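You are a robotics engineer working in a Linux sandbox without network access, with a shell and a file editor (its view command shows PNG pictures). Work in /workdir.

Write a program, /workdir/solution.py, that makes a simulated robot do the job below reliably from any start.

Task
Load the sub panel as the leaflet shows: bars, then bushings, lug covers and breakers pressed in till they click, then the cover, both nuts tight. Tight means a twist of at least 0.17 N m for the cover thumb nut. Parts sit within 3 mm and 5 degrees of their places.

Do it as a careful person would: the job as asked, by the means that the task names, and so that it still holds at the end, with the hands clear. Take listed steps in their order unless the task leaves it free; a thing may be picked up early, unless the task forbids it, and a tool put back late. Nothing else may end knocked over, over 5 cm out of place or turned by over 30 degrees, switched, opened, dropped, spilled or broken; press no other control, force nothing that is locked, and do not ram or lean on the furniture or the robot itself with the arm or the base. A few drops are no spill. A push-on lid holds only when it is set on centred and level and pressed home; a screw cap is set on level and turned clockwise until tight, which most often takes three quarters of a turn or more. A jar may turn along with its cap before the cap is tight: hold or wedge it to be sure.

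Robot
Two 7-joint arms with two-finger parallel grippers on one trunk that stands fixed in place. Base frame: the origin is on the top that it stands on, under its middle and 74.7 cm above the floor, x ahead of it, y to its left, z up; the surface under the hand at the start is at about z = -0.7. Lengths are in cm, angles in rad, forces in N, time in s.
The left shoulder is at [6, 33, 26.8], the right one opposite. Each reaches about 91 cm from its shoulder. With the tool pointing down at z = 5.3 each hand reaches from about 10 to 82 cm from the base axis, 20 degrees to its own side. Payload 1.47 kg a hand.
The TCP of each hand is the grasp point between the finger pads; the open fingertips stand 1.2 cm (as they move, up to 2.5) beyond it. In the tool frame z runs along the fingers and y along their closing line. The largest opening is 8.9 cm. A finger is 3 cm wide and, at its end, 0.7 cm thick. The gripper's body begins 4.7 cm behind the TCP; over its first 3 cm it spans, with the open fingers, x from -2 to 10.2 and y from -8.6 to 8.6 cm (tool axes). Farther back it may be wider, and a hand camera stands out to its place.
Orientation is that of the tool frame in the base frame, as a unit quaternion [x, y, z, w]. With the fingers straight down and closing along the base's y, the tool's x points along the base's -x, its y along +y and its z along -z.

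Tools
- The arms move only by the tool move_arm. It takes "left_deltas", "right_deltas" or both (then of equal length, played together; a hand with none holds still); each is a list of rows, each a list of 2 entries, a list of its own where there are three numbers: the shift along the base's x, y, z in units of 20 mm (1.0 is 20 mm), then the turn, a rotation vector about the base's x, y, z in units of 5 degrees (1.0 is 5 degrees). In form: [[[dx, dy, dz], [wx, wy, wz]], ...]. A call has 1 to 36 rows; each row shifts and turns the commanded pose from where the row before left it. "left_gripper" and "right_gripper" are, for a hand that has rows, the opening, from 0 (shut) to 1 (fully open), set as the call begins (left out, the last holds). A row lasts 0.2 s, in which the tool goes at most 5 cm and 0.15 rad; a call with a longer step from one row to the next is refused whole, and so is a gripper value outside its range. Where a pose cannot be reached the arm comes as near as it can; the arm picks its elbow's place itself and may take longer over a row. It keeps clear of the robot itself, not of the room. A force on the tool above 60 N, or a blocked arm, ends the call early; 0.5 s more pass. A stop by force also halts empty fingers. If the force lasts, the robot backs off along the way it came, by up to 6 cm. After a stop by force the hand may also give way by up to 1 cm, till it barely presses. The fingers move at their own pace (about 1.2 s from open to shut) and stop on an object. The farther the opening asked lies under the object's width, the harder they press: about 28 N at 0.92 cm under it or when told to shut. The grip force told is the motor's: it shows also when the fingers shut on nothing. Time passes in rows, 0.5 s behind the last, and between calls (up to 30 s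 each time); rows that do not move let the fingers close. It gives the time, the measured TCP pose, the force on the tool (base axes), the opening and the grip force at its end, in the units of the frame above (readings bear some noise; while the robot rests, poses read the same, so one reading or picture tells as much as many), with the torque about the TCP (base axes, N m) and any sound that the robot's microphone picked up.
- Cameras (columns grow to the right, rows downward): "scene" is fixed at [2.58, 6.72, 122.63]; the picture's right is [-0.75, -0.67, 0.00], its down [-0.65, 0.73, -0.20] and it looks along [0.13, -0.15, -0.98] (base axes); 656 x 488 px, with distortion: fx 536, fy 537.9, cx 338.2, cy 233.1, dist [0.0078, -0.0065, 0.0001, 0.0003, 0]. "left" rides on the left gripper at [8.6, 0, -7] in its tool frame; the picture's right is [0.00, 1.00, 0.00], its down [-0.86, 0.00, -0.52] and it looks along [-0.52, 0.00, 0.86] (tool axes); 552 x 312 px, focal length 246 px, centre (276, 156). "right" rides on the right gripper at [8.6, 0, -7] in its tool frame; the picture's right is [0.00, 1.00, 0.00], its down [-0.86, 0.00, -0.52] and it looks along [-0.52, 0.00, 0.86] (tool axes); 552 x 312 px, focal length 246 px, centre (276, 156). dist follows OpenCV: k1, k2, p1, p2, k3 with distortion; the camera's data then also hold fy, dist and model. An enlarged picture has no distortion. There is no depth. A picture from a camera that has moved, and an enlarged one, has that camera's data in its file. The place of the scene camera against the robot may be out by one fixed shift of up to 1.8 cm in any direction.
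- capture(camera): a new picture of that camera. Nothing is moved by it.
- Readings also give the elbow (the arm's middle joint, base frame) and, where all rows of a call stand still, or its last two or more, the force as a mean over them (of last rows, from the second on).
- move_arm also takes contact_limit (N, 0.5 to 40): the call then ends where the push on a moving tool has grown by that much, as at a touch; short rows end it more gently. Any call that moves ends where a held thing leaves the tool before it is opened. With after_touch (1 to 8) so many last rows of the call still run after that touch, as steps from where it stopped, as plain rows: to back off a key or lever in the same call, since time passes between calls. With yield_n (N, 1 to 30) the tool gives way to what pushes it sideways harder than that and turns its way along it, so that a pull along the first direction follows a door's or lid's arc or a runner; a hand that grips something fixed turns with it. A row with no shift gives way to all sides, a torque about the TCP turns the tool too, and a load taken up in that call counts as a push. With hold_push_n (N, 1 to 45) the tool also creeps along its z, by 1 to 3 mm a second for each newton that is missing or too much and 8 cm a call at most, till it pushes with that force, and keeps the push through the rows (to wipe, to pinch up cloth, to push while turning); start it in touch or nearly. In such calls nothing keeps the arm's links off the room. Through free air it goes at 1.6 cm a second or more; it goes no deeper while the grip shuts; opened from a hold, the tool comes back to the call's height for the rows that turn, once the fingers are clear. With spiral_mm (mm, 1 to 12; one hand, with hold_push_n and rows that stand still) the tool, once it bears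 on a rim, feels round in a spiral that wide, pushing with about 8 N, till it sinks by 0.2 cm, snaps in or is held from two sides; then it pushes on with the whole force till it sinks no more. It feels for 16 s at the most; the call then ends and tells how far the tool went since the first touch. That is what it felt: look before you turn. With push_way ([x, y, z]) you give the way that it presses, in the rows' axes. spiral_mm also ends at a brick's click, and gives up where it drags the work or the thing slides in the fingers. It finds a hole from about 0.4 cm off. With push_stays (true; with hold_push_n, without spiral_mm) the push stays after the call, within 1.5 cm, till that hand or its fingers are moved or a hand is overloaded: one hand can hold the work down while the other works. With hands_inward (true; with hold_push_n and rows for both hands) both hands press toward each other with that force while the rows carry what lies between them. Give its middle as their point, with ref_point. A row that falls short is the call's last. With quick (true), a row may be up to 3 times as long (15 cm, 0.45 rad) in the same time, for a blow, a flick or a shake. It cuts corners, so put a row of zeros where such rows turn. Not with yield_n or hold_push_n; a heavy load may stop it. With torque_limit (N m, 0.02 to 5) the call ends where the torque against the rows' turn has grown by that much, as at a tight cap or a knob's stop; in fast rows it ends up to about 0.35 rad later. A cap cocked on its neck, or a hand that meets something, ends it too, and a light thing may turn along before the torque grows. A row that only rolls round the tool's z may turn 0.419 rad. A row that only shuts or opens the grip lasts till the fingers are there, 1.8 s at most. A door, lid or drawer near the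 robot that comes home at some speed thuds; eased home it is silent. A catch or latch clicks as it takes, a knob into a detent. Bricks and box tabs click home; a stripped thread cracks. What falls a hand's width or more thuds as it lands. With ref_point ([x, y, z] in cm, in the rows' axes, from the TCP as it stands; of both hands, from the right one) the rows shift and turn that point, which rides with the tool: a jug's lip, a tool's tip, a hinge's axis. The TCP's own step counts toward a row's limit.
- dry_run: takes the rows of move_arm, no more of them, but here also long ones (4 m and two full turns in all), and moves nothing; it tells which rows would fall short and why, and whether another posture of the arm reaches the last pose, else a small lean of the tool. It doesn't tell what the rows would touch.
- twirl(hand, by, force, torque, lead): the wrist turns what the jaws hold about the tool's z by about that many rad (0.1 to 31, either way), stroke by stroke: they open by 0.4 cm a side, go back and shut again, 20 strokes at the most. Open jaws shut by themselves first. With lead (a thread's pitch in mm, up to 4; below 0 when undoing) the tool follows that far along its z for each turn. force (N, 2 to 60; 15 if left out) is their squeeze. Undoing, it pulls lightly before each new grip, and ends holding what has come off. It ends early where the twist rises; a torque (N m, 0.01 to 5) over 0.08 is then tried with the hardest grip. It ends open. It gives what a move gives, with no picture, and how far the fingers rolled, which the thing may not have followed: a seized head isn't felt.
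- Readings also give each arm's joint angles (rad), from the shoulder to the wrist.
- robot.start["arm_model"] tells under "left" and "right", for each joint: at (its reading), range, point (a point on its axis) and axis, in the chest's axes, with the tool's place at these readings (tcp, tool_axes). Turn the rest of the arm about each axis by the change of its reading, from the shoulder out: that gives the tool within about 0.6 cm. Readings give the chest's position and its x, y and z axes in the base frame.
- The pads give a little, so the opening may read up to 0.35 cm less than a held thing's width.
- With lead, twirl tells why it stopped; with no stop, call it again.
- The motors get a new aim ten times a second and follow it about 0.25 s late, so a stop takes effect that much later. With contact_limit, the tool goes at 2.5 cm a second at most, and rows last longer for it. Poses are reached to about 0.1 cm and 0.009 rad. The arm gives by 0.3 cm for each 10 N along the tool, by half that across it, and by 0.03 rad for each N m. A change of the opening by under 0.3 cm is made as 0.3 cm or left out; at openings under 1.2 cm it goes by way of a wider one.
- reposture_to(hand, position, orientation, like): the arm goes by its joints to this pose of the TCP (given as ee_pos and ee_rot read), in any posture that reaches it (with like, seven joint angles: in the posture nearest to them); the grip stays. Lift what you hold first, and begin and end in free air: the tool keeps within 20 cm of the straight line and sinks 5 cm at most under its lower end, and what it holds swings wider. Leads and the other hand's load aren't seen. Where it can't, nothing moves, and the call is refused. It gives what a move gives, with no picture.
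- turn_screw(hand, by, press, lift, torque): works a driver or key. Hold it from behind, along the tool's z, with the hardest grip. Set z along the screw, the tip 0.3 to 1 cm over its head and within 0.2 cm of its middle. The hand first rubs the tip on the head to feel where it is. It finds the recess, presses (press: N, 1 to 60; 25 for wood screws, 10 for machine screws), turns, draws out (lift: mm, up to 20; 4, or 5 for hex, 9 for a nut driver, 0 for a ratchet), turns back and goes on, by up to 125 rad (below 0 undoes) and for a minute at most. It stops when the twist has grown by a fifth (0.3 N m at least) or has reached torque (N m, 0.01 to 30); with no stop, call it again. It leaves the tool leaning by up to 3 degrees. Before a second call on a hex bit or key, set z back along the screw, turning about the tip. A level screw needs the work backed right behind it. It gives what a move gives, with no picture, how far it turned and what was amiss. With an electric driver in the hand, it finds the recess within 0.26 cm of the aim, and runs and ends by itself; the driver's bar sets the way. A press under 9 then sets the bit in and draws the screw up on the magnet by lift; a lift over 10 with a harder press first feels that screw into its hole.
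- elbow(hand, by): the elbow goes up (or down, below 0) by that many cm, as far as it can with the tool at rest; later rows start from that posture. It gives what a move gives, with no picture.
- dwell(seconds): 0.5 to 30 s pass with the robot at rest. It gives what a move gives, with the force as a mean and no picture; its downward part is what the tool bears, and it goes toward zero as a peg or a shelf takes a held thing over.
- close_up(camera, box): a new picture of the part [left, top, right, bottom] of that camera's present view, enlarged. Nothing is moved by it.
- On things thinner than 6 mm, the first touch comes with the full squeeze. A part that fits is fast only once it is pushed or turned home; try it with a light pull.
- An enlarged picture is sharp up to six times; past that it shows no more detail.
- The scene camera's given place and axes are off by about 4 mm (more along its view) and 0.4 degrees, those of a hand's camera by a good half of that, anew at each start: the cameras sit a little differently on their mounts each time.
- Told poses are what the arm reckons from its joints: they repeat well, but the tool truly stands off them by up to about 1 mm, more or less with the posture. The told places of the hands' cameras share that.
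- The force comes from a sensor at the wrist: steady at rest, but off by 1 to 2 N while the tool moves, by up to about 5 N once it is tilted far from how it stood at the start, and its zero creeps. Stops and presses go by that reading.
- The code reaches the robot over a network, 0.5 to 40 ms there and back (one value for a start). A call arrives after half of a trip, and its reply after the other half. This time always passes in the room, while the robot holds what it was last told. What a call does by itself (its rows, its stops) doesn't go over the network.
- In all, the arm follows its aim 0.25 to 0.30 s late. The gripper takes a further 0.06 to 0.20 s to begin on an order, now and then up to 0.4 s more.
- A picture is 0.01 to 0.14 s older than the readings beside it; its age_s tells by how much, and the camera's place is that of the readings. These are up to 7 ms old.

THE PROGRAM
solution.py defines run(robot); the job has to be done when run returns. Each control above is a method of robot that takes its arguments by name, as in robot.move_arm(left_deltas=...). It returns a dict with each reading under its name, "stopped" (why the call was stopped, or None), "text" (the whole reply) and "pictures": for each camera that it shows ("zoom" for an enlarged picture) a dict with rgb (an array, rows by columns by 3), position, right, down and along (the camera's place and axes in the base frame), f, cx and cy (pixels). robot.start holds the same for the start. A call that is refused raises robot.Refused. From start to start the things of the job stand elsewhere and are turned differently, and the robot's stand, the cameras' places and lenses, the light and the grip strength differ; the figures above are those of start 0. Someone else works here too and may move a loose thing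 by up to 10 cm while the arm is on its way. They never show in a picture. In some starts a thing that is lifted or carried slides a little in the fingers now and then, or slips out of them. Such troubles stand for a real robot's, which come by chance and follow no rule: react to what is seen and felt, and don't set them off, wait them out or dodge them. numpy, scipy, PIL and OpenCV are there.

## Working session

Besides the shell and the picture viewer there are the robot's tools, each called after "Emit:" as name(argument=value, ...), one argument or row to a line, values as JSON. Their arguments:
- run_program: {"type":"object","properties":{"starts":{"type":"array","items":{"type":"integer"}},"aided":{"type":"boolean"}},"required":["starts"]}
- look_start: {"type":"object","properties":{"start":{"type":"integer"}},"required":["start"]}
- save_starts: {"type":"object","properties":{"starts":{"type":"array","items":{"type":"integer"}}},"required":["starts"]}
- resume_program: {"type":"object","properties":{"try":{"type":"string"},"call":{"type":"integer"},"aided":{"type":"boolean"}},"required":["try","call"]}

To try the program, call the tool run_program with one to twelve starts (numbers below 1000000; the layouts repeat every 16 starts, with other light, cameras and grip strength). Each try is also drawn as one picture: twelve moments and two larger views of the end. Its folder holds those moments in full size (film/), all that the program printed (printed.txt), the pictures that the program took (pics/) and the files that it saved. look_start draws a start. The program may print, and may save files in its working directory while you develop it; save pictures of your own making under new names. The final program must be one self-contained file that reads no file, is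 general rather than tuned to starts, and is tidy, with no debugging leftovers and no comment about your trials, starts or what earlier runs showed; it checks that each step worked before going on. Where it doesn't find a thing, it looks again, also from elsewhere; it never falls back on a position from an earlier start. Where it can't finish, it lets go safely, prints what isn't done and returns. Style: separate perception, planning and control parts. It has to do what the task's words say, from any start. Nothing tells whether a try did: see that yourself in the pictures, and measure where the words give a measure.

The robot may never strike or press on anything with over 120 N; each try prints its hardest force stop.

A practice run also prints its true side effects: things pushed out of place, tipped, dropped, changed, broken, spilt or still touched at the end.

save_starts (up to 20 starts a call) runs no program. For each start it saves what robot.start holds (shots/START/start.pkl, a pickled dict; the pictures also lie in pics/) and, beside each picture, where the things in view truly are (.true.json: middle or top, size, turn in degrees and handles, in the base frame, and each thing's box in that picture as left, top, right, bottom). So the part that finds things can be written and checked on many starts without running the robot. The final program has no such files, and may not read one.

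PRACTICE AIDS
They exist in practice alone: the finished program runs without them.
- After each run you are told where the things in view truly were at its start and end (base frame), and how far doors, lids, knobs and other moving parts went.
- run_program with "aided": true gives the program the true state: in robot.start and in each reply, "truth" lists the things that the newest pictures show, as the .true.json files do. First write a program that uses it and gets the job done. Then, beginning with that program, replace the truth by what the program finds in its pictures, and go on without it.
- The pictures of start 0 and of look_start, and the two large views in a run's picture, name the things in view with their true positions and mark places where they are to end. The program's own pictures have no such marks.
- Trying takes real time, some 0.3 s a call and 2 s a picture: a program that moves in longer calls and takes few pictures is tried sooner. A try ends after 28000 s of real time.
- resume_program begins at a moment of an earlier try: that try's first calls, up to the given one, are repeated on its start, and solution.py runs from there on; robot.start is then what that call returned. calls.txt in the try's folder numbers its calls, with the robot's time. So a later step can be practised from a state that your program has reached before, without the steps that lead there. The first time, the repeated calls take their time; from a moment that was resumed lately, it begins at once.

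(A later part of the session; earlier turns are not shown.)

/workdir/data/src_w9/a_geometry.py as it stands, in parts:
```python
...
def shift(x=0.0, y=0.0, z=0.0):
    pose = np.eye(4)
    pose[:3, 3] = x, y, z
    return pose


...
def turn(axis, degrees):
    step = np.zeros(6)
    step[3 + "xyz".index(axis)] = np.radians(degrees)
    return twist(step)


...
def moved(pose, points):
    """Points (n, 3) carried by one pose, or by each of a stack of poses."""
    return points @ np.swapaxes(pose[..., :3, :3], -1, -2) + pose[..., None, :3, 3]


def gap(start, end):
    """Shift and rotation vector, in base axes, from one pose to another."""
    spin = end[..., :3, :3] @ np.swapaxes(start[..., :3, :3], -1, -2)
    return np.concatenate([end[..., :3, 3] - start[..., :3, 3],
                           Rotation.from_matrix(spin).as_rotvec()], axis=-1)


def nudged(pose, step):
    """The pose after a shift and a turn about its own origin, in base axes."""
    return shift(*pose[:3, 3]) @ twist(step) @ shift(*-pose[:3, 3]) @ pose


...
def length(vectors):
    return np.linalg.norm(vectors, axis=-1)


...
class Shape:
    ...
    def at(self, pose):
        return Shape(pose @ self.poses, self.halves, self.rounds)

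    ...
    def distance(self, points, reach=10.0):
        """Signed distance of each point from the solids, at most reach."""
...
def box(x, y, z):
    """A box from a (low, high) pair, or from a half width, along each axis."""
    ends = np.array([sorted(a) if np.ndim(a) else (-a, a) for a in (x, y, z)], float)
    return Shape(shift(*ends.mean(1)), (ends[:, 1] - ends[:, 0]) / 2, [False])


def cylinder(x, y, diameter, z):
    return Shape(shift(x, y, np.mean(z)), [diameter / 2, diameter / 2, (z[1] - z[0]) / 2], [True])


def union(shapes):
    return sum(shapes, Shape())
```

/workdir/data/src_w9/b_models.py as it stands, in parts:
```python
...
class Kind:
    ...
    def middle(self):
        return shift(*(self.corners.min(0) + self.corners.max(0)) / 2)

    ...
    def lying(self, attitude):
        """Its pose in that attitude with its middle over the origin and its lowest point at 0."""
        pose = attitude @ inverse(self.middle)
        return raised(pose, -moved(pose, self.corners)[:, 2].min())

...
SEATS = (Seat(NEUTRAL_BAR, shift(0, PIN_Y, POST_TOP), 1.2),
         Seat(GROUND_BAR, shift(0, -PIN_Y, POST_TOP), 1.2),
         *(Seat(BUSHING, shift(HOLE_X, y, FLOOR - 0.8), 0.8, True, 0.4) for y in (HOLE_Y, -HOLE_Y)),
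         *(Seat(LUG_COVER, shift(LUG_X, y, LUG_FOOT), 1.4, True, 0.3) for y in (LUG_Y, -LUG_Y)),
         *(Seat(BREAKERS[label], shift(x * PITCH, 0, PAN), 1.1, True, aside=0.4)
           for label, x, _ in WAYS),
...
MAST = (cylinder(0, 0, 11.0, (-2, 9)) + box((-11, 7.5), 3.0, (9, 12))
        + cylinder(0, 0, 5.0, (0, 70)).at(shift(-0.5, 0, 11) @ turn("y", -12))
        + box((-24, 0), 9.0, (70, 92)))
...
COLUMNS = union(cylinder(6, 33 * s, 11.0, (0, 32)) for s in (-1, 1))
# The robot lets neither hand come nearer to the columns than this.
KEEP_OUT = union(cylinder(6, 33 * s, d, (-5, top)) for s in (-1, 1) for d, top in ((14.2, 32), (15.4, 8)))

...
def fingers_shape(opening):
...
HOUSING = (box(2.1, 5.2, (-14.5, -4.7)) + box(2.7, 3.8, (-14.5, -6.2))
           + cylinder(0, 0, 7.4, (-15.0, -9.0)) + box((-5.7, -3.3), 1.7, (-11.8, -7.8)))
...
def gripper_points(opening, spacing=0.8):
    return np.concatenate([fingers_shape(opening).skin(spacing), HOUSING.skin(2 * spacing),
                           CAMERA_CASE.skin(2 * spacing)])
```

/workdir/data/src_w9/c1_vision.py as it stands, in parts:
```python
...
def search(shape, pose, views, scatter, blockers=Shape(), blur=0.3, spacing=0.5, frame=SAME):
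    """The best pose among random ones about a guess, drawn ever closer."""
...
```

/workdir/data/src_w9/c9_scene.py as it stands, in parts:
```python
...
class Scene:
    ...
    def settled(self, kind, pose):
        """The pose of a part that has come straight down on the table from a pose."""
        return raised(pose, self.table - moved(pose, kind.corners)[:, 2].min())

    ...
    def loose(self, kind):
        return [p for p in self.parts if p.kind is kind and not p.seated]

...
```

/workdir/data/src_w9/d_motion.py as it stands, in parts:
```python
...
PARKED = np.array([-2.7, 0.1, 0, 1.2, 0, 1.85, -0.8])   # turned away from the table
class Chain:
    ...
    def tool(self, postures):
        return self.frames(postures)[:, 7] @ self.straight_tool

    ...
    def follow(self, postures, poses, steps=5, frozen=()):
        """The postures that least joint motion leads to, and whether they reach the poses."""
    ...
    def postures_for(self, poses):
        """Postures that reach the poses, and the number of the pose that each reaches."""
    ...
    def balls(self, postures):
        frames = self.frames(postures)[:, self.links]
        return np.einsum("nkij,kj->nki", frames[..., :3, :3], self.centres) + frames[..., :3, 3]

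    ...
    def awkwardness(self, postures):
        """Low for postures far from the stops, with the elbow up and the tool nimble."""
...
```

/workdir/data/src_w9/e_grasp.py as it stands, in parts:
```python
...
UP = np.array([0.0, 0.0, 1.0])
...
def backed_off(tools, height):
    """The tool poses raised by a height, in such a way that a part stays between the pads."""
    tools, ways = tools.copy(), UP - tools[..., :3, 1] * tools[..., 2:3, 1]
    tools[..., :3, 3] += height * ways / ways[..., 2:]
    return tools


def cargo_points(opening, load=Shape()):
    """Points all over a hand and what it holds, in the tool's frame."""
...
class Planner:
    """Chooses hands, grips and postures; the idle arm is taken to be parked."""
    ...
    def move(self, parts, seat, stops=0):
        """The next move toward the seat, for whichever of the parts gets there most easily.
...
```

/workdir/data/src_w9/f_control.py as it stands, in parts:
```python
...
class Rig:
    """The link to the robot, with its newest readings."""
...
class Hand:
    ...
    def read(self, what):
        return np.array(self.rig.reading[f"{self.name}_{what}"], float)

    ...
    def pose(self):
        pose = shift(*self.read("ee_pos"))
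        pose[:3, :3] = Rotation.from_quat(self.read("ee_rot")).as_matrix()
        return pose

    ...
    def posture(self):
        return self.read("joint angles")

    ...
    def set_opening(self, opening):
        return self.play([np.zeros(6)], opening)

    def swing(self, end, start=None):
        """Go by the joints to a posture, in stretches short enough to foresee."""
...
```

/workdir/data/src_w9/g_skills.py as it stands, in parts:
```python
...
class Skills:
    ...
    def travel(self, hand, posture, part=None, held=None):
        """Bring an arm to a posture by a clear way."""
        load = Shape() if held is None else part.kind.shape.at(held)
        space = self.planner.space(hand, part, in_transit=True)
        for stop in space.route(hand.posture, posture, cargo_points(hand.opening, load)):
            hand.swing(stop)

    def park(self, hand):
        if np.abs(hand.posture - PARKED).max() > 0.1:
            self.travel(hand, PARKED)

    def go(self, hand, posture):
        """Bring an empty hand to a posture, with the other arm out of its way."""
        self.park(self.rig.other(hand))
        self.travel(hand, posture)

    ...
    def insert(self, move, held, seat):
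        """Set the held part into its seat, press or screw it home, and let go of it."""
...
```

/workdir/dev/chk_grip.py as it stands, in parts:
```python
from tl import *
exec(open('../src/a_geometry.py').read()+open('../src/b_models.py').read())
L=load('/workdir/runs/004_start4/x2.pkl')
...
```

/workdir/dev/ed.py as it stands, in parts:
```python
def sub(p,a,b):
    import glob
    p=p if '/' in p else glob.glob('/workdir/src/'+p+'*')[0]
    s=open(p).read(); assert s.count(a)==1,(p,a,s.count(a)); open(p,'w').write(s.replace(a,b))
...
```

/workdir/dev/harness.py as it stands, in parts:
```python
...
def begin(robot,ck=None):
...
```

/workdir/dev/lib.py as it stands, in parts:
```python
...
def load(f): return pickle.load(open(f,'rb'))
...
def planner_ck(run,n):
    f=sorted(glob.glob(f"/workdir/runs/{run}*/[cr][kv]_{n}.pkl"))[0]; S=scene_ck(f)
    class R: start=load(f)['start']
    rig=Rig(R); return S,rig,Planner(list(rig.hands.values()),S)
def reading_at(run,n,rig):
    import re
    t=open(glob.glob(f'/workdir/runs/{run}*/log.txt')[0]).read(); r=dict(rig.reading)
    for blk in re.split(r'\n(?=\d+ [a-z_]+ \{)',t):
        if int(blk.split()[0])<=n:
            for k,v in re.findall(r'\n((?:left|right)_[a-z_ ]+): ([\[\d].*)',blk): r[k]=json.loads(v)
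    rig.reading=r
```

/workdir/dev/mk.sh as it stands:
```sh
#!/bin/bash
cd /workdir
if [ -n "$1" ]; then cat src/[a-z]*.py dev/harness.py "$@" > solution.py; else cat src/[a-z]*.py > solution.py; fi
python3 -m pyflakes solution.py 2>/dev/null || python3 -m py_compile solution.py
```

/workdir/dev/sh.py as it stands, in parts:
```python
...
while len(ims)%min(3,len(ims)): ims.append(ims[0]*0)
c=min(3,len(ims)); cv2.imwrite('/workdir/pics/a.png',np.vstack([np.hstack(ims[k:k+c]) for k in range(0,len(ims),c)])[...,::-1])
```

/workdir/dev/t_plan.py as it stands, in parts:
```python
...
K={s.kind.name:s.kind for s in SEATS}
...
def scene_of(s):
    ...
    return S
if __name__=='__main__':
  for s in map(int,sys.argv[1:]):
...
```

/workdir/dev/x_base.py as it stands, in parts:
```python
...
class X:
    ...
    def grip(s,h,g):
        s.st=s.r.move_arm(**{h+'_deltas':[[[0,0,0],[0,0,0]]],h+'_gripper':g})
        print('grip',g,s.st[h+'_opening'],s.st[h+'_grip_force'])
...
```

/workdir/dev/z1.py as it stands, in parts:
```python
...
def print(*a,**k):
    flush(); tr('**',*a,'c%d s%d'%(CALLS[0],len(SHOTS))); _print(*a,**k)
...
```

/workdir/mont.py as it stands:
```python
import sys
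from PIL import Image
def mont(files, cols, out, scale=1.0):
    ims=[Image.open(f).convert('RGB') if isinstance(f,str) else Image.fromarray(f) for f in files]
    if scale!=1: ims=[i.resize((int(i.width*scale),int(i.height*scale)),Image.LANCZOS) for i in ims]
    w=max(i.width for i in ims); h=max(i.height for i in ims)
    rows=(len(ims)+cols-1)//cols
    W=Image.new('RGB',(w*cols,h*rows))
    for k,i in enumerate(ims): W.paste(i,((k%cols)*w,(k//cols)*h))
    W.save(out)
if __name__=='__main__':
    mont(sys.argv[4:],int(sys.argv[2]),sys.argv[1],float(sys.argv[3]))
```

```bash
cd /workdir/dev && cat > r.py <<'E'
from lib import *
import re
for f in sorted(glob.glob('/workdir/runs/04[07]_*/log.txt')):
    t=open(f).read(); run=f.split('/')[3]; cks=glob.glob(f.replace('log.txt','ck_*.pkl'))
    if not cks: continue
    S,rig,pl=planner_ck(run,int(re.findall(r'ck_(\d+)',cks[0])[0])); r=dict(rig.reading); best={}
    for blk in re.split(r'\n(?=\d+ [a-z_]+ \{)',t):
        for k,v in re.findall(r'\n((?:left|right)_[a-z_ ]+): ([\[\d].*)',blk): r[k]=json.loads(v)
        rig.reading=r
        for h in rig.hands.values():
            a=h.chain.balls(h.posture[None])[0]; d=MAST.distance(a,50)-h.chain.radii; k=d.argmin()
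            m=re.search(h.name+r' hand out of reach.*?\((.*)',blk)
            if m: print(run,blk.split()[0],h.name,m[1][:60],h.pose[:3,3],'link',h.chain.links[k],a[k].round(1),'%.1f'%d[k])
            elif d[k]<best.get(h.name,(99,))[0]: best[h.name]=(round(d[k],1).item(),h.chain.links[k].item(),a[k].round(1),blk.split()[0])
    print('   min',run,best)
E
python3 r.py
```

```text
040_start18 234 left row 2: the arm would meet the robot's body; short by 0.7 cm  [ 7.07 21.06 12.48] link 7 [ 5.8 17.3 13.6] 10.9
040_start18 236 left row 1: the arm would meet the robot's body; short by 0.6 cm  [ 7.03 21.15 12.47] link 7 [ 5.7 17.4 13.5] 11.0
040_start18 237 left row 7: the arm would meet the robot's body; short by 0.4 cm  [ 7.   21.43 10.38] link 7 [ 5.5 15.1 16.4] 10.7
040_start18 239 left row 1: the arm would meet the robot's body; short by 0.9 cm  [ 6.98 21.41 10.49] link 7 [ 5.6 15.1 16.5] 10.7
   min 040_start18 {'left': (6.0, 7, array([ 9.1, 11. , 14.7]), '230'), 'right': (7.8, 6, array([ 6.8, -0.9, 46.9]), '105')}
   min 040_start20 {'left': (-0.7, 7, array([ 7.7, -2.9, 13.5]), '506'), 'right': (1.5, 7, array([11.2,  4.8,  9.7]), '409')}
040_start21 1114 left row 4: the arm would meet the robot's body; short by 1.0 cm  [16.19 28.75 11.87] link 2 [ 2.7 24.3 37.2] 18.1
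040_start21 1149 left row 5: the arm would meet the robot's body; short by 1.1 cm  [16.42 28.64 11.83] link 2 [ 1.8 24.8 37.2] 18.3
040_start21 1183 left row 4: the arm would meet the robot's body; short by 1.0 cm  [16.21 28.68 11.82] link 2 [ 1.8 24.8 37.2] 18.2
040_start21 1258 left row 2: the arm would meet the robot's body; short by 0.2 cm  [15.38 26.72  3.79] link 5 [ 9.8  9.9 23.5] 9.6
040_start21 1301 left row 1: the arm would meet the robot's body; short by 0.2 cm  [15.36 26.95  3.97] link 5 [10.   9.9 23.7] 9.8
040_start21 1343 left row 1: the arm would meet the robot's body; short by 0.2 cm  [15.23 27.07  4.03] link 5 [10.  10.2 23.8] 10.0
040_start21 1387 left row 1: the arm would meet the robot's body; short by 0.2 cm  [15.35 27.07  3.91] link 5 [10.  10.1 23.7] 9.9
040_start21 1429 left row 2: the arm would meet the robot's body; short by 0.2 cm  [15.41 26.74  3.83] link 5 [10.2  9.7 23.5] 9.5
   min 040_start21 {'left': (-0.3, 7, array([ 9.3, -3.7, 11.6]), '444'), 'right': (3.3, 7, array([12.9,  4.5,  9.1]), '326')}
040_start22 448 right row 3: the arm would meet the robot's body; short by 0.4 cm  [ 12.07 -13.87   6.24] link 7 [  4.4 -10.8   9.2] 4.0
   min 040_start22 {'left': (2.2, 7, array([ 8.8, -7.6, 10.3]), '414'), 'right': (1.7, 7, array([ 7.3,  6.9, 11.5]), '218')}
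   min 040_start23 {'left': (6.4, 7, array([ 12.2, -10.2,   9.5]), '490'), 'right': (2.5, 7, array([10.8, -6.9,  8.5]), '702')}
040_start24 227 right row 8: the arm would meet the robot's body; short by 0.4 cm  [ 12.87 -22.32   5.11] link 7 [ 14.6 -16.   11. ] 12.6
   min 040_start24 {'left': (4.0, 6, array([ 3.9,  2.8, 41.5]), '1534'), 'right': (2.2, 7, array([11.9,  3.1, 11.4]), '190')}
   min 040_start25 {'left': (4.6, 6, array([ 0.8, 10.8, 26.8]), '626'), 'right': (-0.5, 7, array([ 5.4,  1. , 13.7]), '1185')}
   min 047_start32 {'left': (1.4, 7, array([ 5.9, -6.6, 11.5]), '197'), 'right': (5.7, 7, array([ 5.5, 12.2,  9.8]), '247')}
   min 047_start34 {'left': (5.9, 7, array([ 2.1, 17.3, 70.2]), '314'), 'right': (3.0, 7, array([4.8, 9.6, 5.2]), '282')}
   min 047_start35 {'left': (2.5, 7, array([ 6.9, -7.7, 11.6]), '941'), 'right': (1.9, 7, array([10.1,  6.2,  9.2]), '849')}
   min 047_start36 {'left': (-1.1, 7, array([ 8.9, -3.6, 12.1]), '507'), 'right': (3.6, 7, array([ 8.7, -8.7, 10.8]), '537')}
047_start37 1211 right row 3: the arm would meet the robot's body; short by 0.4 cm  [16.48 29.34 10.87] link 3 [13.5 -8.9 42.6] 14.6
047_start37 1258 right row 2: the arm would meet the robot's body; short by 0.4 cm  [16.2  29.35 11.04] link 3 [13.4 -8.9 42.6] 14.5
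   min 047_start37 {'left': (0.6, 7, array([ 9.9, -4.5, 11.4]), '697'), 'right': (3.8, 7, array([10.6,  8.1,  8.5]), '379')}
   min 047_start38 {'left': (1.3, 4, array([ 1. ,  0.2, 43.8]), '482'), 'right': (1.5, 7, array([7.5, 6.7, 9.4]), '253')}
   min 047_start39 {'left': (1.6, 7, array([ 5.5, -7.5,  6.2]), '693'), 'right': (5.2, 4, array([ 5.4, -0.6, 42.3]), '249')}
   min 047_start40 {'left': (14.0, 4, array([11.9, 14.7, 56.9]), '82'), 'right': (9.4, 4, array([  7. , -17.6,  61.7]), '30')}
```

```bash
cd /workdir && cat dev/x2.py; tail -c 1800 runs/046_start18/printed.txt
```

```text
def run(robot):
    job=begin(robot); S=job.scene; S.strays = box((-10, 90), 120, (-5, 11)) + box((49, 90), 120, (0, 28))
    for name in ('right','left'):
      hand=job.rig.hands[name]; d=np.array([0.8,-0.6,0]); base=shift(*(np.array([6,33,24])+d*22))@turn('z',np.degrees(np.arctan2(d[1],d[0])))@turn('y',180)
      poses=np.array([base@turn('z',a) for a in range(0,360,90)]); q,o=hand.chain.postures_for(poses)
      if name=='left': q=q[np.abs(q[:,4])>1.5]
      q=q[np.argmin(np.abs(q[:,6])+np.abs(q[:,2])+np.abs(q[:,4]))]; job.skills.go(hand,q); hand.set_opening(0)
      for roll in range(-135,136,45):
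            T=hand.pose; steps=[np.r_[0,0,-20.5,T[:3,2]*np.radians(roll)]]+[np.r_[-d*0.4,0,0,0]]*35
            rows=[[(s[:3]/2).tolist(),(np.degrees(s[3:])/5).tolist()] for s in steps]
            r=robot.dry_run(**{name+'_deltas':rows})['text']; m=re.search(r'\(row (\d+): ([^;]*); short by ([\d.]+)',r)
            if not m: print(name,roll,r[:60]); continue
            P=nudged(T,sum(steps[:int(m[1])])); P=shift(*d*float(m[3]))@P; pts=gripper_points(0.0,0.4); W=moved(P,pts); k=np.argmin(length(W[:,:2]-(6,33)))
            print(name,roll,m[1],m[2][-14:],m[3],'r %.1f'%length(W[k,:2]-(6,33)),f(pts[k],1))
right -135 25 e robot's body 0.6 r 7.9 [9.3 1.3 -6.8]
right -90 13 e robot's body 0.6 r 6.7 [11.1 0.0 -8.6]
right -45 25 e robot's body 0.4 r 7.8 [9.0 -1.3 -7.7]
right 0 24 e robot's body 0.5 r 7.9 [-0.0 -5.4 -3.7]
right 45 26 e robot's body 0.5 r 7.7 [-2.1 -5.2 -4.7]
right 90 26 e robot's body 0.4 r 6.7 [-5.7 0.3 -7.8]
right 135 28 e robot's body 0.7 r 7.1 [-2.1 5.2 -4.7]
Traceback (most recent call last):
  File "solution.py", line 2587, in run
    q=q[np.argmin(np.abs(q[:,6])+np.abs(q[:,2])+np.abs(q[:,4]))]; job.skills.go(hand,q); hand.set_opening(0)
        ~~~~~~~~~^^^^^^^^^^^^^^^^^^^^^^^^^^^^^^^^^^^^^^^^^^^^^^
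ValueError: attempt to get argmin of an empty sequence
```

```bash
cd /workdir && cat > dev/x2.py <<'E'
def run(robot):
    job=begin(robot); S=job.scene; S.strays = box((-10, 90), 120, (-5, 11)) + box((49, 90), 120, (0, 28))
    hand=job.rig.hands['right']; q=np.array([[1.264,0.829,0.026,1.164,0.339,1.346,0.998]]); T0=hand.chain.tool(q)[0]
    q,_=hand.chain.follow(q,(shift(6,0,8)@T0)[None],10); job.skills.go(hand,q[0]); hand.set_opening(3.0)
    def ray(p,d,roll=0,n=35):
        T=hand.pose; steps=[np.r_[np.array(p)-T[:3,3],T[:3,2]*np.radians(roll)]]+[np.r_[np.array(d)*0.5,0,0,0]]*n
        rows=[[(s[:3]/2).tolist(),(np.degrees(s[3:])/5).tolist()] for s in steps]
        r=robot.dry_run(right_deltas=rows)['text']; m=re.search(r'\(row (\d+): ([^;]*); short by ([\d.]+)',r)
        if not m: return 'free',r
        P=nudged(T,sum(steps[:int(m[1])])); return ('r1' if m[1]=='1' else '')+f(P[:3,3]-np.array(d)*float(m[3]),1),r
    print(ray((16.4,29.3,18),(0,0,-1))[1][:900])
    for x in (15.5,16,16.4,17,17.5,18): print('down',x,ray((x,29.3,18),(0,0,-1))[0])
    for z in (18,14,12,10,8,6,4,2): print('in',z,ray((22,29.3,z),(-1,0,0),n=20)[0])
    hand.set_opening(0)
    for z in (10,2): print('shut in',z,ray((22,29.3,z),(-1,0,0),n=20)[0])
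    hand.set_opening(3.0)
    L=job.rig.hands['left']
    for j in (-2.0,-1.4):
        L.swing(PARKED+(j+2.7,0,0,0,0,0,0))
        print(j,[ray((22,29.3,z),(-1,0,0),n=20)[0] for z in (10,6,2)])
E
dev/mk.sh dev/z1.py dev/x2.py
```

```text
(no output)
```

Emit:
run_program(
  starts=[37],
  aided=true,
)

```text
start 37: the program ran to its end; ended at 21 s after 34 calls; force stops 0; side effects: none; picture: runs/048_start37/film.png
truly, at the start (base frame, cm): silver neutral bar middle [36.3, -20.5, -0.1], turned 9.0 degrees; copper ground bar middle [55.8, -14.8, -0.1], turned 165.0 degrees; gray panel cover middle [48.1, 57.6, 1.8], turned 11.0 degrees; black double breaker middle [34.4, -8.5, 1.6], turned -26.0 degrees; black single breaker middle [18.8, -6.2, 0.4], turned 21.0 degrees; gray double breaker middle [23.3, -17.9, 1.6], turned -142.0 degrees; white single breaker middle [51.7, -26.1, 0.4], turned 105.0 degrees; black single breaker middle [20.2, -34.0, 0.4], turned -162.0 degrees; black cable bushing middle [43.4, 17.3, 0.3], turned -51.0 degrees; yellow lug cover middle [10.5, 15.0, 0.2], turned 12.0 degrees; cover thumb nut middle [15.5, 29.2, -0.1], turned -15.0 degrees; black cable bushing middle [38.4, 31.4, 0.3], turned -89.0 degrees; yellow lug cover middle [50.3, 29.5, 0.2], turned 146.0 degrees; cover thumb nut middle [42.5, 25.0, -0.1], turned -24.0 degrees; leaflet middle [66.4, 16.5, 12.4], turned -90.0 degrees
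truly, at the end (base frame, cm): silver neutral bar middle [36.3, -20.5, -0.1], turned 9.0 degrees; copper ground bar middle [55.8, -14.8, -0.1], turned 165.0 degrees; gray panel cover middle [48.1, 57.6, 1.8], turned 11.0 degrees; black double breaker middle [34.4, -8.5, 1.6], turned -26.0 degrees; gray single breaker middle [6.3, -10.6, 0.4], turned -147.0 degrees; black single breaker middle [18.8, -6.2, 0.4], turned 21.0 degrees; gray double breaker middle [23.3, -17.9, 1.6], turned -142.0 degrees; white single breaker middle [51.7, -26.1, 0.4], turned 105.0 degrees; black single breaker middle [20.2, -34.0, 0.4], turned -162.0 degrees; black cable bushing middle [43.4, 17.3, 0.3], turned -51.0 degrees; yellow lug cover middle [10.5, 15.0, 0.2], turned 12.0 degrees; cover thumb nut middle [15.5, 29.2, -0.1], turned -15.0 degrees; black cable bushing middle [38.4, 31.4, 0.3], turned -89.0 degrees; yellow lug cover middle [50.3, 29.5, 0.2], turned 146.0 degrees; cover thumb nut middle [42.5, 25.0, -0.1], turned -24.0 degrees; panel cover rest middle [43.4, 52.7, -0.2], turned -98.0 degrees
right hand would fall short: row 16, 17, 18, 19, 20, 21, 22, 23, 24, 25, 26, 27, 28, 29, 30, 31, 32, 33, 34, 35, 36 (row 16: the arm would meet the robot's body; short by 0.4 cm and 0.0 rad; another posture of the arm reaches the last pose)
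down 15.5 [15.5 29.3 11.3]
down 16 [16.0 29.3 11.1]
down 16.4 [16.4 29.3 10.9]
down 17 free
down 17.5 free
down 18 free
in 18 [15.5 29.3 18.0]
in 14 [15.6 29.3 14.0]
in 12 [15.6 29.3 12.0]
in 10 [16.8 29.3 10.0]
in 8 [16.8 29.3 8.0]
in 6 [16.8 29.3 6.0]
in 4 [16.4 29.3 4.0]
in 2 [15.6 29.3 2.0]
shut in 10 [15.8 29.3 10.0]
shut in 2 [15.1 29.3 2.0]
-2.0 ['[16.9 29.3 10.0]', '[16.9 29.3 6.0]', '[15.7 29.3 2.0]']
-1.4 ['[19.3 29.3 10.0]', '[17.0 29.3 6.0]', '[15.9 29.3 2.0]']
```

```bash
cd /workdir && cat > dev/x2.py <<'E'
def run(robot):
    job=begin(robot); S=job.scene; S.strays = box((-10, 90), 120, (-5, 11)) + box((49, 90), 120, (0, 28))
    out=[]; rng=np.random.default_rng(1)
    for name,side in (('right',1),('left',-1)):
      hand=job.rig.hands[name]; C=np.array([6,33*side,0.])
      for az in (0,-30,-60,-90):
        d=turn('z',az*side)[:3,0]; base=shift(*(C+d*22+(0,0,20)))@turn('z',az*side)@turn('y',180)
        poses=np.array([base@turn('z',a) for a in range(0,360,90)]); q,o=hand.chain.postures_for(poses)
        q=q[np.argmin(np.abs(q[:,6])+np.abs(q[:,2])+np.abs(q[:,4]))]
        try: job.skills.go(hand,q)
        except Trouble as e: print(name,az,e); continue
        hand.set_opening(3.0)
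        for i in range(36):
            T=hand.pose; lean=rng.choice((0,20,35,45)); roll=rng.uniform(-120,120); z=rng.uniform(2,14)
            G=T@turn('z',roll); G[:3,:3]=Rotation.from_rotvec(np.cross(UP,d)*np.radians(lean)).as_matrix()@G[:3,:3]; G[:3,3]=C+d*20+(0,0,z)
            steps=[gap(T,G)]+[np.r_[-d*0.5,0,0,0]]*30
            rows=[[(s[:3]/2).tolist(),(np.degrees(s[3:])/5).tolist()] for s in steps]
            r=robot.dry_run(**{name+'_deltas':rows})['text']; m=re.search(r'\(row (\d+): ([^;]*); short by ([\d.]+)',r)
            if m and m[1]!='1' and 'body' in m[2]:
                out.append((name,az,lean,shift(*d*float(m[3]))@nudged(T,sum(steps[:int(m[1])]))))
    pickle.dump(out,open('probe.pkl','wb')); print(len(out))
E
dev/mk.sh dev/z1.py dev/x2.py
```

```text
(no output)
```

Emit:
run_program(
  starts=[37],
  aided=true,
)

```text
start 37: the program ran to its end; ended at 61 s after 322 calls; force stops 0; side effects: none; picture: runs/049_start37/film.png
truly, at the start (base frame, cm): silver neutral bar middle [36.3, -20.5, -0.1], turned 9.0 degrees; copper ground bar middle [55.8, -14.8, -0.1], turned 165.0 degrees; gray panel cover middle [48.1, 57.6, 1.8], turned 11.0 degrees; black double breaker middle [34.4, -8.5, 1.6], turned -26.0 degrees; black single breaker middle [18.8, -6.2, 0.4], turned 21.0 degrees; gray double breaker middle [23.3, -17.9, 1.6], turned -142.0 degrees; white single breaker middle [51.7, -26.1, 0.4], turned 105.0 degrees; black single breaker middle [20.2, -34.0, 0.4], turned -162.0 degrees; black cable bushing middle [43.4, 17.3, 0.3], turned -51.0 degrees; yellow lug cover middle [10.5, 15.0, 0.2], turned 12.0 degrees; cover thumb nut middle [15.5, 29.2, -0.1], turned -15.0 degrees; black cable bushing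 middle [38.4, 31.4, 0.3], turned -89.0 degrees; yellow lug cover middle [50.3, 29.5, 0.2], turned 146.0 degrees; cover thumb nut middle [42.5, 25.0, -0.1], turned -24.0 degrees; leaflet middle [66.4, 16.5, 12.4], turned -90.0 degrees
truly, at the end (base frame, cm): silver neutral bar middle [36.3, -20.5, -0.1], turned 9.0 degrees; copper ground bar middle [55.8, -14.8, -0.1], turned 165.0 degrees; gray panel cover middle [48.1, 57.6, 1.8], turned 11.0 degrees; black double breaker middle [34.4, -8.5, 1.6], turned -26.0 degrees; gray single breaker middle [6.3, -10.6, 0.4], turned -147.0 degrees; black single breaker middle [18.8, -6.2, 0.4], turned 21.0 degrees; gray double breaker middle [23.3, -17.9, 1.6], turned -142.0 degrees; white single breaker middle [51.7, -26.1, 0.4], turned 105.0 degrees; black single breaker middle [20.2, -34.0, 0.4], turned -162.0 degrees; black cable bushing middle [43.4, 17.3, 0.3], turned -51.0 degrees; yellow lug cover middle [10.5, 15.0, 0.2], turned 12.0 degrees; cover thumb nut middle [15.5, 29.2, -0.1], turned -15.0 degrees; black cable bushing middle [38.4, 31.4, 0.3], turned -89.0 degrees; yellow lug cover middle [50.3, 29.5, 0.2], turned 146.0 degrees; cover thumb nut middle [42.5, 25.0, -0.1], turned -24.0 degrees
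196
```

```bash
cd /workdir/dev && cp ../runs/049_start37/probe.pkl ../data/probe.pkl && cat > r.py <<'E'
from lib import *
D=load('/workdir/data/probe.pkl'); P=gripper_points(3.0,0.4)
im=np.full((620,1200,3),255,np.uint8)
for name,az,lean,T in D:
    s=1 if name=='right' else -1
    W=moved(T,P); r=length(W[:,:2]-(6,33*s)); k=r.argmin(); part='tip' if P[k,2]>0 else 'cam' if P[k,0]>4 else 'con' if P[k,0]<-3 else 'hou'
    x=int(-az/30*300+(r[k]-5.5)*50); y=int(600-W[k,2]*22)
    cv2.circle(im,(x,y),4,{'tip':(0,0,255),'cam':(0,160,0),'con':(0,0,0),'hou':(255,0,0)}[part],-1 if s>0 else 1)
for c in range(4):
    for r in range(6,12): cv2.line(im,(c*300+int((r-5.5)*50),0),(c*300+int((r-5.5)*50),620),(200,200,200)); cv2.putText(im,str(r),(c*300+int((r-5.5)*50),615),0,0.4,(0,0,0))
for z in range(0,27,2): cv2.putText(im,str(z),(0,600-z*22),0,0.4,(0,0,0))
cv2.imwrite('/workdir/pics/a.png',im)
E
python3 r.py
```

```text
(no output)
```

View /workdir/pics/a.png

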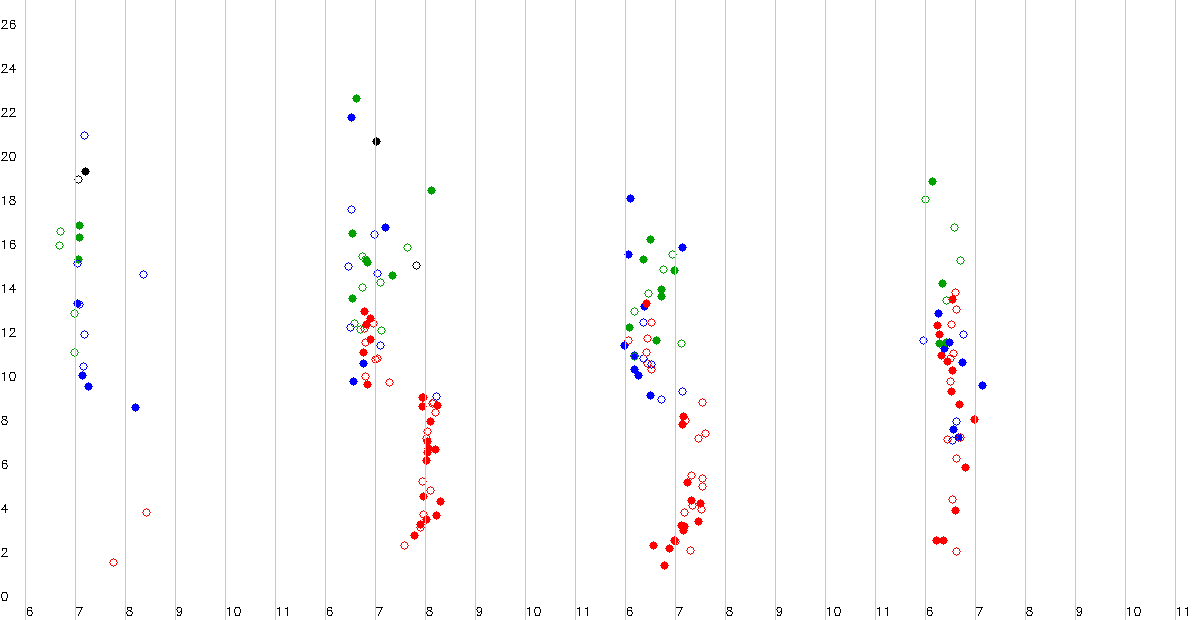

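```bash
cd /workdir && python3 - <<'E'
import sys; sys.path.insert(0,'dev')
from ed import *
sub('src/b_models.py','''KEEP_OUT = union(cylinder(6, 33 * s, d, (-5, top)) for s in (-1, 1) for d, top in ((14.2, 32), (15.4, 8)))''',
'''KEEP_OUT = union(cylinder(x, 33 * s, 13.5, heights) for s in (-1, 1)
                 for x, heights in ((6.5, (-5, 32)), (7.2, (1, 9.6)), (7.7, (2.5, 9.6))))''')
sub('src/e_grasp.py','''    """The tool poses raised by a height, in such a way that a part stays between the pads."""
    tools, ways = tools.copy(), UP - tools[..., :3, 1] * tools[..., 2:3, 1]
''','''    """The tool poses raised by a height, in such a way that a part stays between the pads.

    Beside a column, whose foot bulges, the tool goes along its own axis.
    """
    tools, ways = tools.copy(), UP - tools[..., :3, 1] * tools[..., 2:3, 1]
    ways = np.where(COLUMNS.distance(tools[..., None, :3, 3]) < 8, -tools[..., :3, 2], ways)
''')
E
sed -n 1,255p src/a_geometry.py | grep -n -A22 'def distance'; cd dev; cat > t_att.py <<'E'
from t_plan import *
def trial(s,name,att,xy,yaw,S=None):
    S=scene_of(s); rig=Rig(R); pl=Planner(list(rig.hands.values()),S); k=K[name]
    seat=next(x for x in SEATS if x.kind is k)
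    for x in SEATS[:SEATS.index(seat)]:
        p=S.loose(x.kind)[0]; p.pose=S.panel@x.pose; p.seated=True
    part=S.loose(k)[0]; xy=part.middle[:2] if xy is None else xy
    part.pose=shift(*xy,S.table)@turn('z',yaw)@k.lying(att); txt=''; t0=time.time()
    try:
        for i in range(6):
            m=pl.move([part],seat); tilt=np.degrees(np.arccos(-(m.take.pose@m.grip.tool)[2,2].clip(-1,1)))
            txt+=' %s(w%.1ft%.0f)%s'%(m.hand.name[0].upper(),m.grip.width,tilt,'SEAT' if m.seats else ''.join('%.0f'%(x+0.) for x in m.leave.pose[2,:3].round()+0.))
            part.pose=S.settled(k,m.leave.pose)
            if m.seats: break
    except Trouble as e: txt+=' !!'+str(e)[:14]
    print(name,att[2,:3].round(1)+0.,'t%.0f'%(time.time()-t0),txt,flush=True)
if __name__=='__main__':
    for name in sys.argv[2:]:
        for att in K[name].attitudes: trial(int(sys.argv[1]),name,att,None,20)
E
(timeout 560 python3 t_att.py 20 bushing 'thumb nut' 'lug cover' > /tmp/a.txt &  timeout 560 python3 t_att.py 20 '60 A breaker' '15 A breaker' > /tmp/b.txt; wait); cat /tmp/a.txt /tmp/b.txt
```

```text
145:    def distance(self, points, reach=10.0):
146-        """Signed distance of each point from the solids, at most reach."""
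147-        flat = points.reshape(-1, 3).astype(np.float32).T.copy()
148-        nearest = np.full(flat.shape[1], reach, np.float32)
149-        for pose, half, is_round in self.solids():
150-            bound = np.abs(pose[:3, :3]) @ half + reach
151-            close = np.flatnonzero((np.abs(flat[0] - np.float32(pose[0, 3])) < bound[0])
152-                                   & (np.abs(flat[1] - np.float32(pose[1, 3])) < bound[1])
153-                                   & (np.abs(flat[2] - np.float32(pose[2, 3])) < bound[2]))
154-            local = pose[:3, :3].T @ (flat[:, close] - pose[:3, 3:])
155-            over = np.abs(local) - half[:, None]
156-            if is_round:
157-                over = np.stack([np.hypot(local[0], local[1]) - half[0], over[2]])
158-            outside = np.sqrt((np.maximum(over, 0) ** 2).sum(0))
159-            nearest[close] = np.minimum(nearest[close], outside + np.minimum(over.max(0), 0))
160-        return nearest.reshape(points.shape[:-1])
161-
162-    def hides(self, eye, points):
163-        """Whether a solid lies between the eye and each point."""
164-        hidden = np.zeros(len(points), bool)
165-        for pose, half, is_round in self.solids():
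166-            origin = (eye - pose[:3, 3]) @ pose[:3, :3]
167-            rays = ((points - eye) @ pose[:3, :3]).T + 1e-9
bushing [0. 0. 1.] t1  R(w2.9t0)SEAT
bushing [ 0.  0. -1.] t74  L(w2.9t8)00-1 L(w2.9t0)00-1 L(w2.9t0)00-1 L(w2.9t0)00-1 L(w2.9t0)00-1 L(w2.9t0)00-1
bushing [-1.  0.  0.] t5  L(w2.9t30)001 L(w2.9t0)SEAT
thumb nut [-1.  0.  0.] t113  L(w2.6t0)-100 L(w2.6t0)-100 L(w2.6t0)-100 L(w2.6t0)-100 L(w2.6t0)-100 L(w2.6t0)-100
thumb nut [ 0.  0. -1.] t54  L(w2.6t0)00-1 L(w2.6t0)00-1 L(w2.6t0)00-1 L(w2.6t0)00-1 L(w2.6t0)00-1 L(w2.6t0)00-1
thumb nut [0. 0. 1.] t1  L(w2.6t0)SEAT
lug cover [-1.  0.  0.] t18  L(w2.1t0)-100 L(w2.1t45)001 L(w2.1t10)SEAT
lug cover [1. 0. 0.] t18  L(w2.1t0)100 L(w2.1t30)001 L(w2.1t10)SEAT
lug cover [0. 1. 0.] t2  R(w2.1t38)001 R(w2.1t10)SEAT
lug cover [ 0. -1.  0.] t18  L(w2.1t0)-100 L(w2.1t45)001 L(w2.1t10)SEAT
lug cover [ 0.  0. -1.] t12  L(w2.1t30)-100 L(w2.1t37)001 R(w2.1t10)SEAT
lug cover [0. 0. 1.] t0  R(w2.1t10)SEAT
60 A breaker [ 0. -1.  0.] t3  L(w5.0t30)001 L(w4.4t0)SEAT
60 A breaker [0. 1. 0.] t3  L(w5.0t30)001 L(w4.4t0)SEAT
60 A breaker [0. 0. 1.] t0  R(w4.4t0)SEAT
60 A breaker [1. 0. 0.] t33  R(w7.6t30)100 R(w7.6t45)001 R(w4.4t0)SEAT
60 A breaker [-1.  0.  0.] t34  R(w5.6t15)-100 R(w7.6t45)001 R(w4.4t0)SEAT
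15 A breaker [ 0. -1.  0.] t2  R(w2.4t45)001 R(w4.4t0)SEAT
15 A breaker [0. 1. 0.] t1  R(w2.4t45)001 R(w4.4t0)SEAT
15 A breaker [0. 0. 1.] t0  R(w4.4t0)SEAT
15 A breaker [1. 0. 0.] t2  R(w7.6t30)001 R(w4.4t0)SEAT
15 A breaker [-1.  0.  0.] t2  R(w7.6t30)001 R(w4.4t0)SEAT
```

```bash
cd /workdir && cat > dev/x2.py <<'E'
def run(robot):
    job=begin(robot); S=job.scene; S.strays = box((-10, 90), 120, (-5, 11)) + box((49, 90), 120, (0, 28))
    L,R=job.rig.hands['left'],job.rig.hands['right']
    def goto(hand,T):
        q,o=hand.chain.postures_for(T[None]); q=q[np.argmin(hand.chain.awkwardness(q))]; job.skills.travel(hand,q); print(hand.name,q)
    def ray(d,roll=0,n=35):
        T=R.pose; steps=[np.r_[0,0,0,T[:3,2]*np.radians(roll)]]+[np.r_[np.array(d)*0.4,0,0,0]]*n
        rows=[[(s[:3]/2).tolist(),(np.degrees(s[3:])/5).tolist()] for s in steps]
        r=robot.dry_run(right_deltas=rows)['text']; m=re.search(r'\(row (\d+): ([^;]*); short by ([\d.]+)',r)
        if not m: return 'free'
        P=shift(*-np.array(d)*float(m[3]))@nudged(T,sum(steps[:int(m[1])]))
        return m[2]+f(P[:3,3],1)+' apart %.2f'%(fingers_shape(L.opening)+HOUSING).at(L.pose).distance(moved(P,gripper_points(R.opening,0.3))).min()
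    job.skills.park(R); goto(L,shift(30,2.5,25)@turn('x',90)@turn('z',90)); L.set_opening(2.7)
    goto(R,shift(30,-12,25)@turn('x',-90)@turn('z',0)); R.set_opening(3.6)
    for roll in (0,45,90): print(roll,ray((0,1,0),roll))
E
dev/mk.sh dev/z1.py dev/x2.py
```

```text
(no output)
```

Emit:
run_program(
  starts=[37],
  aided=true,
)

```text
start 37: the program ran to its end; ended at 53 s after 27 calls; force stops 0; side effects: none; picture: runs/050_start37/film.png
truly, at the start (base frame, cm): silver neutral bar middle [36.3, -20.5, -0.1], turned 9.0 degrees; copper ground bar middle [55.8, -14.8, -0.1], turned 165.0 degrees; gray panel cover middle [48.1, 57.6, 1.8], turned 11.0 degrees; black double breaker middle [34.4, -8.5, 1.6], turned -26.0 degrees; black single breaker middle [18.8, -6.2, 0.4], turned 21.0 degrees; gray double breaker middle [23.3, -17.9, 1.6], turned -142.0 degrees; white single breaker middle [51.7, -26.1, 0.4], turned 105.0 degrees; black single breaker middle [20.2, -34.0, 0.4], turned -162.0 degrees; black cable bushing middle [43.4, 17.3, 0.3], turned -51.0 degrees; yellow lug cover middle [10.5, 15.0, 0.2], turned 12.0 degrees; cover thumb nut middle [15.5, 29.2, -0.1], turned -15.0 degrees; black cable bushing middle [38.4, 31.4, 0.3], turned -89.0 degrees; yellow lug cover middle [50.3, 29.5, 0.2], turned 146.0 degrees; cover thumb nut middle [42.5, 25.0, -0.1], turned -24.0 degrees; leaflet middle [66.4, 16.5, 12.4], turned -90.0 degrees
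truly, at the end (base frame, cm): silver neutral bar middle [36.3, -20.5, -0.1], turned 9.0 degrees; copper ground bar middle [55.8, -14.8, -0.1], turned 165.0 degrees; gray panel cover middle [48.1, 57.6, 1.8], turned 11.0 degrees; black double breaker middle [34.4, -8.5, 1.6], turned -26.0 degrees; black single breaker middle [18.8, -6.2, 0.4], turned 21.0 degrees; white single breaker middle [51.7, -26.1, 0.4], turned 105.0 degrees; black cable bushing middle [43.4, 17.3, 0.3], turned -51.0 degrees; yellow lug cover middle [10.5, 15.0, 0.2], turned 12.0 degrees; cover thumb nut middle [15.5, 29.2, -0.1], turned -15.0 degrees; black cable bushing middle [38.4, 31.4, 0.3], turned -89.0 degrees; yellow lug cover middle [50.3, 29.5, 0.2], turned 146.0 degrees; cover thumb nut middle [42.5, 25.0, -0.1], turned -24.0 degrees; leaflet middle [66.4, 16.5, 12.4], turned -90.0 degrees
left [-0.75  0.68  0.9   2.74 -1.51 -1.06 -0.08]
right [-1.13  0.69  0.9   2.69 -1.96 -1.08  1.74]
0 free
45 free
90 joint 6, 7 at its end (1 is at the shoulder)[30.0 -12.0 24.9] apart 9.53
```

```bash
cd /workdir && for d in runs/039_* runs/040_* runs/047_*; do [ -f $d/trace.txt ] && echo "$d moves $(grep -c ' from \[' $d/trace.txt) slips $(grep -c 'slipped\|no longer' $d/trace.txt) slid $(grep -c 'moved in the' $d/trace.txt) | $(grep -A2 'slipped\|no longer' $d/trace.txt | grep review | sed 's/.*new //; s/ missing.*//' | sed "s/\[[-0-9][^]]*\]/ /; s/'//g" | tr '\n' ' ')"; done; cat src/a_geometry.py | sed -n 1,144p | grep -v '^$' | sed -n 1,130p
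```

```text
runs/039_start17 moves 28 slips 4 slid 0 | [15 A breaker up0.0] [30 A breaker up-0.0] [30 A breaker up-0.0] [15 A breaker up0.0] 
runs/039_start19 moves 20 slips 0 slid 0 | 
runs/040_start18 moves 4 slips 0 slid 0 | 
runs/040_start20 moves 36 slips 0 slid 0 | 
runs/040_start21 moves 39 slips 0 slid 0 | 
runs/040_start22 moves 22 slips 0 slid 0 | 
runs/040_start23 moves 37 slips 0 slid 0 | 
runs/040_start24 moves 33 slips 14 slid 0 | [cover up1.0] [cover up1.0] [cover up1.0] [cover up1.0] [cover up1.0] [cover up1.0] [cover up1.0] [cover up1.0] [cover up1.0] [cover up1.0] [cover up1.0] [cover up1.0] [cover up1.0] [cover up1.0] 
runs/040_start25 moves 34 slips 3 slid 0 | [neutral bar up1.0] [neutral bar up1.0] [neutral bar up1.0] 
runs/040_start26 moves 0 slips 0 slid 0 | 
runs/047_start32 moves 8 slips 1 slid 0 | [lug cover up1.0] 
runs/047_start34 moves 17 slips 1 slid 0 | [bushing up-1.0] 
runs/047_start35 moves 26 slips 3 slid 0 | [] [15 A breaker up1.0] [] 
runs/047_start36 moves 25 slips 0 slid 0 | 
runs/047_start37 moves 33 slips 5 slid 0 | [lug cover up1.0] [lug cover up1.0] [20 A breaker up-0.0] [20 A breaker up-0.0] [thumb nut up1.0] 
runs/047_start38 moves 25 slips 0 slid 0 | 
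runs/047_start39 moves 26 slips 0 slid 0 | 
runs/047_start40 moves 15 slips 1 slid 0 | [ground bar up0.0] 
"""Load the sub panel: bars, bushings, lug covers, breakers, cover and nuts.
The file has five parts: geometry and models, perception, planning, control,
and the job itself. Lengths are in cm, forces in N, poses are 4 x 4 matrices
in the base frame unless a name or comment says otherwise.
"""
import heapq
import itertools
from contextlib import suppress
from dataclasses import dataclass, field, replace
from functools import cached_property, lru_cache
import cv2
import numpy as np
from scipy import ndimage
from scipy.spatial import ConvexHull
from scipy.spatial.transform import Rotation
RANDOM = np.random.default_rng(0)
class Trouble(Exception):
    """A step did not work out; the caller may try it another way."""
class Refusal(Trouble):
    """The robot would not take a call; nothing has moved."""
class NoWay(Trouble):
    """No clear way to a posture was found; nothing has moved."""
class Lost(Trouble):
    """The part in question is not where it was thought to be."""
class Stuck(Trouble):
    """No way to go on was found."""
# =============================================================================
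# Geometry
# =============================================================================
def shift(x=0.0, y=0.0, z=0.0):
    pose = np.eye(4)
    pose[:3, 3] = x, y, z
    return pose
def twist(step):
    """The pose of a shift step[:3] and a rotation vector step[3:]."""
    pose = shift(*step[:3])
    pose[:3, :3] = Rotation.from_rotvec(step[3:]).as_matrix()
    return pose
def turn(axis, degrees):
    step = np.zeros(6)
    step[3 + "xyz".index(axis)] = np.radians(degrees)
    return twist(step)
def inverse(pose):
    return np.linalg.inv(pose)
def moved(pose, points):
    """Points (n, 3) carried by one pose, or by each of a stack of poses."""
    return points @ np.swapaxes(pose[..., :3, :3], -1, -2) + pose[..., None, :3, 3]
def gap(start, end):
    """Shift and rotation vector, in base axes, from one pose to another."""
    spin = end[..., :3, :3] @ np.swapaxes(start[..., :3, :3], -1, -2)
    return np.concatenate([end[..., :3, 3] - start[..., :3, 3],
                           Rotation.from_matrix(spin).as_rotvec()], axis=-1)
def nudged(pose, step):
    """The pose after a shift and a turn about its own origin, in base axes."""
    return shift(*pose[:3, 3]) @ twist(step) @ shift(*-pose[:3, 3]) @ pose
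def raised(pose, height):
    return shift(z=height) @ pose
def heading(pose):
    """Direction of the pose's x axis on the table, in degrees."""
    return np.degrees(np.arctan2(pose[1, 0], pose[0, 0]))
def length(vectors):
    return np.linalg.norm(vectors, axis=-1)
def spread(half, spacing):
    """Evenly spaced values from -half to half, both ends included."""
    return np.linspace(-half, half, int(np.ceil(2 * half / spacing)) + 1)
class Shape:
    """A set of boxes and cylinders. One without height is a flat mark."""
    def __init__(self, poses=(), halves=(), rounds=()):
        self.poses = np.reshape(poses, (-1, 4, 4))
        self.halves = np.reshape(halves, (-1, 3)).astype(float)
        self.rounds = np.array(rounds, bool).reshape(-1)
    def __add__(self, other):
        return Shape(np.concatenate([self.poses, other.poses]),
                     np.concatenate([self.halves, other.halves]),
                     np.concatenate([self.rounds, other.rounds]))
    def __getitem__(self, index):
        return Shape(self.poses[index], self.halves[index], self.rounds[index])
    def at(self, pose):
        return Shape(pose @ self.poses, self.halves, self.rounds)
    def grown(self, margin):
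        solid = self.halves[:, 2] > 0
        return Shape(self.poses[solid], self.halves[solid] + margin, self.rounds[solid])
    def near(self, point, reach):
        """Only the solids that may come within reach of a point."""
        local = np.einsum("ki,kij->kj", point - self.poses[:, :3, 3], self.poses[:, :3, :3])
        return self[length(np.maximum(np.abs(local) - self.halves, 0)) < reach]
    def cut(self, height):
        """The solids that reach through a height, drawn out far above and below it."""
        rise = np.abs(self.poses[:, 2, :3])
        through = np.abs(self.poses[:, 2, 3] - height) < (rise * self.halves).sum(1)
        upright = rise[:, 2] > 0.9
        return Shape(self.poses[through], (self.halves + 50 * (rise > 0.9))[through],
                     (self.rounds & upright)[through])
    def solids(self):
        for pose, half, is_round in zip(self.poses, self.halves, self.rounds):
            if half[2] > 0:
                yield pose, half, is_round
```

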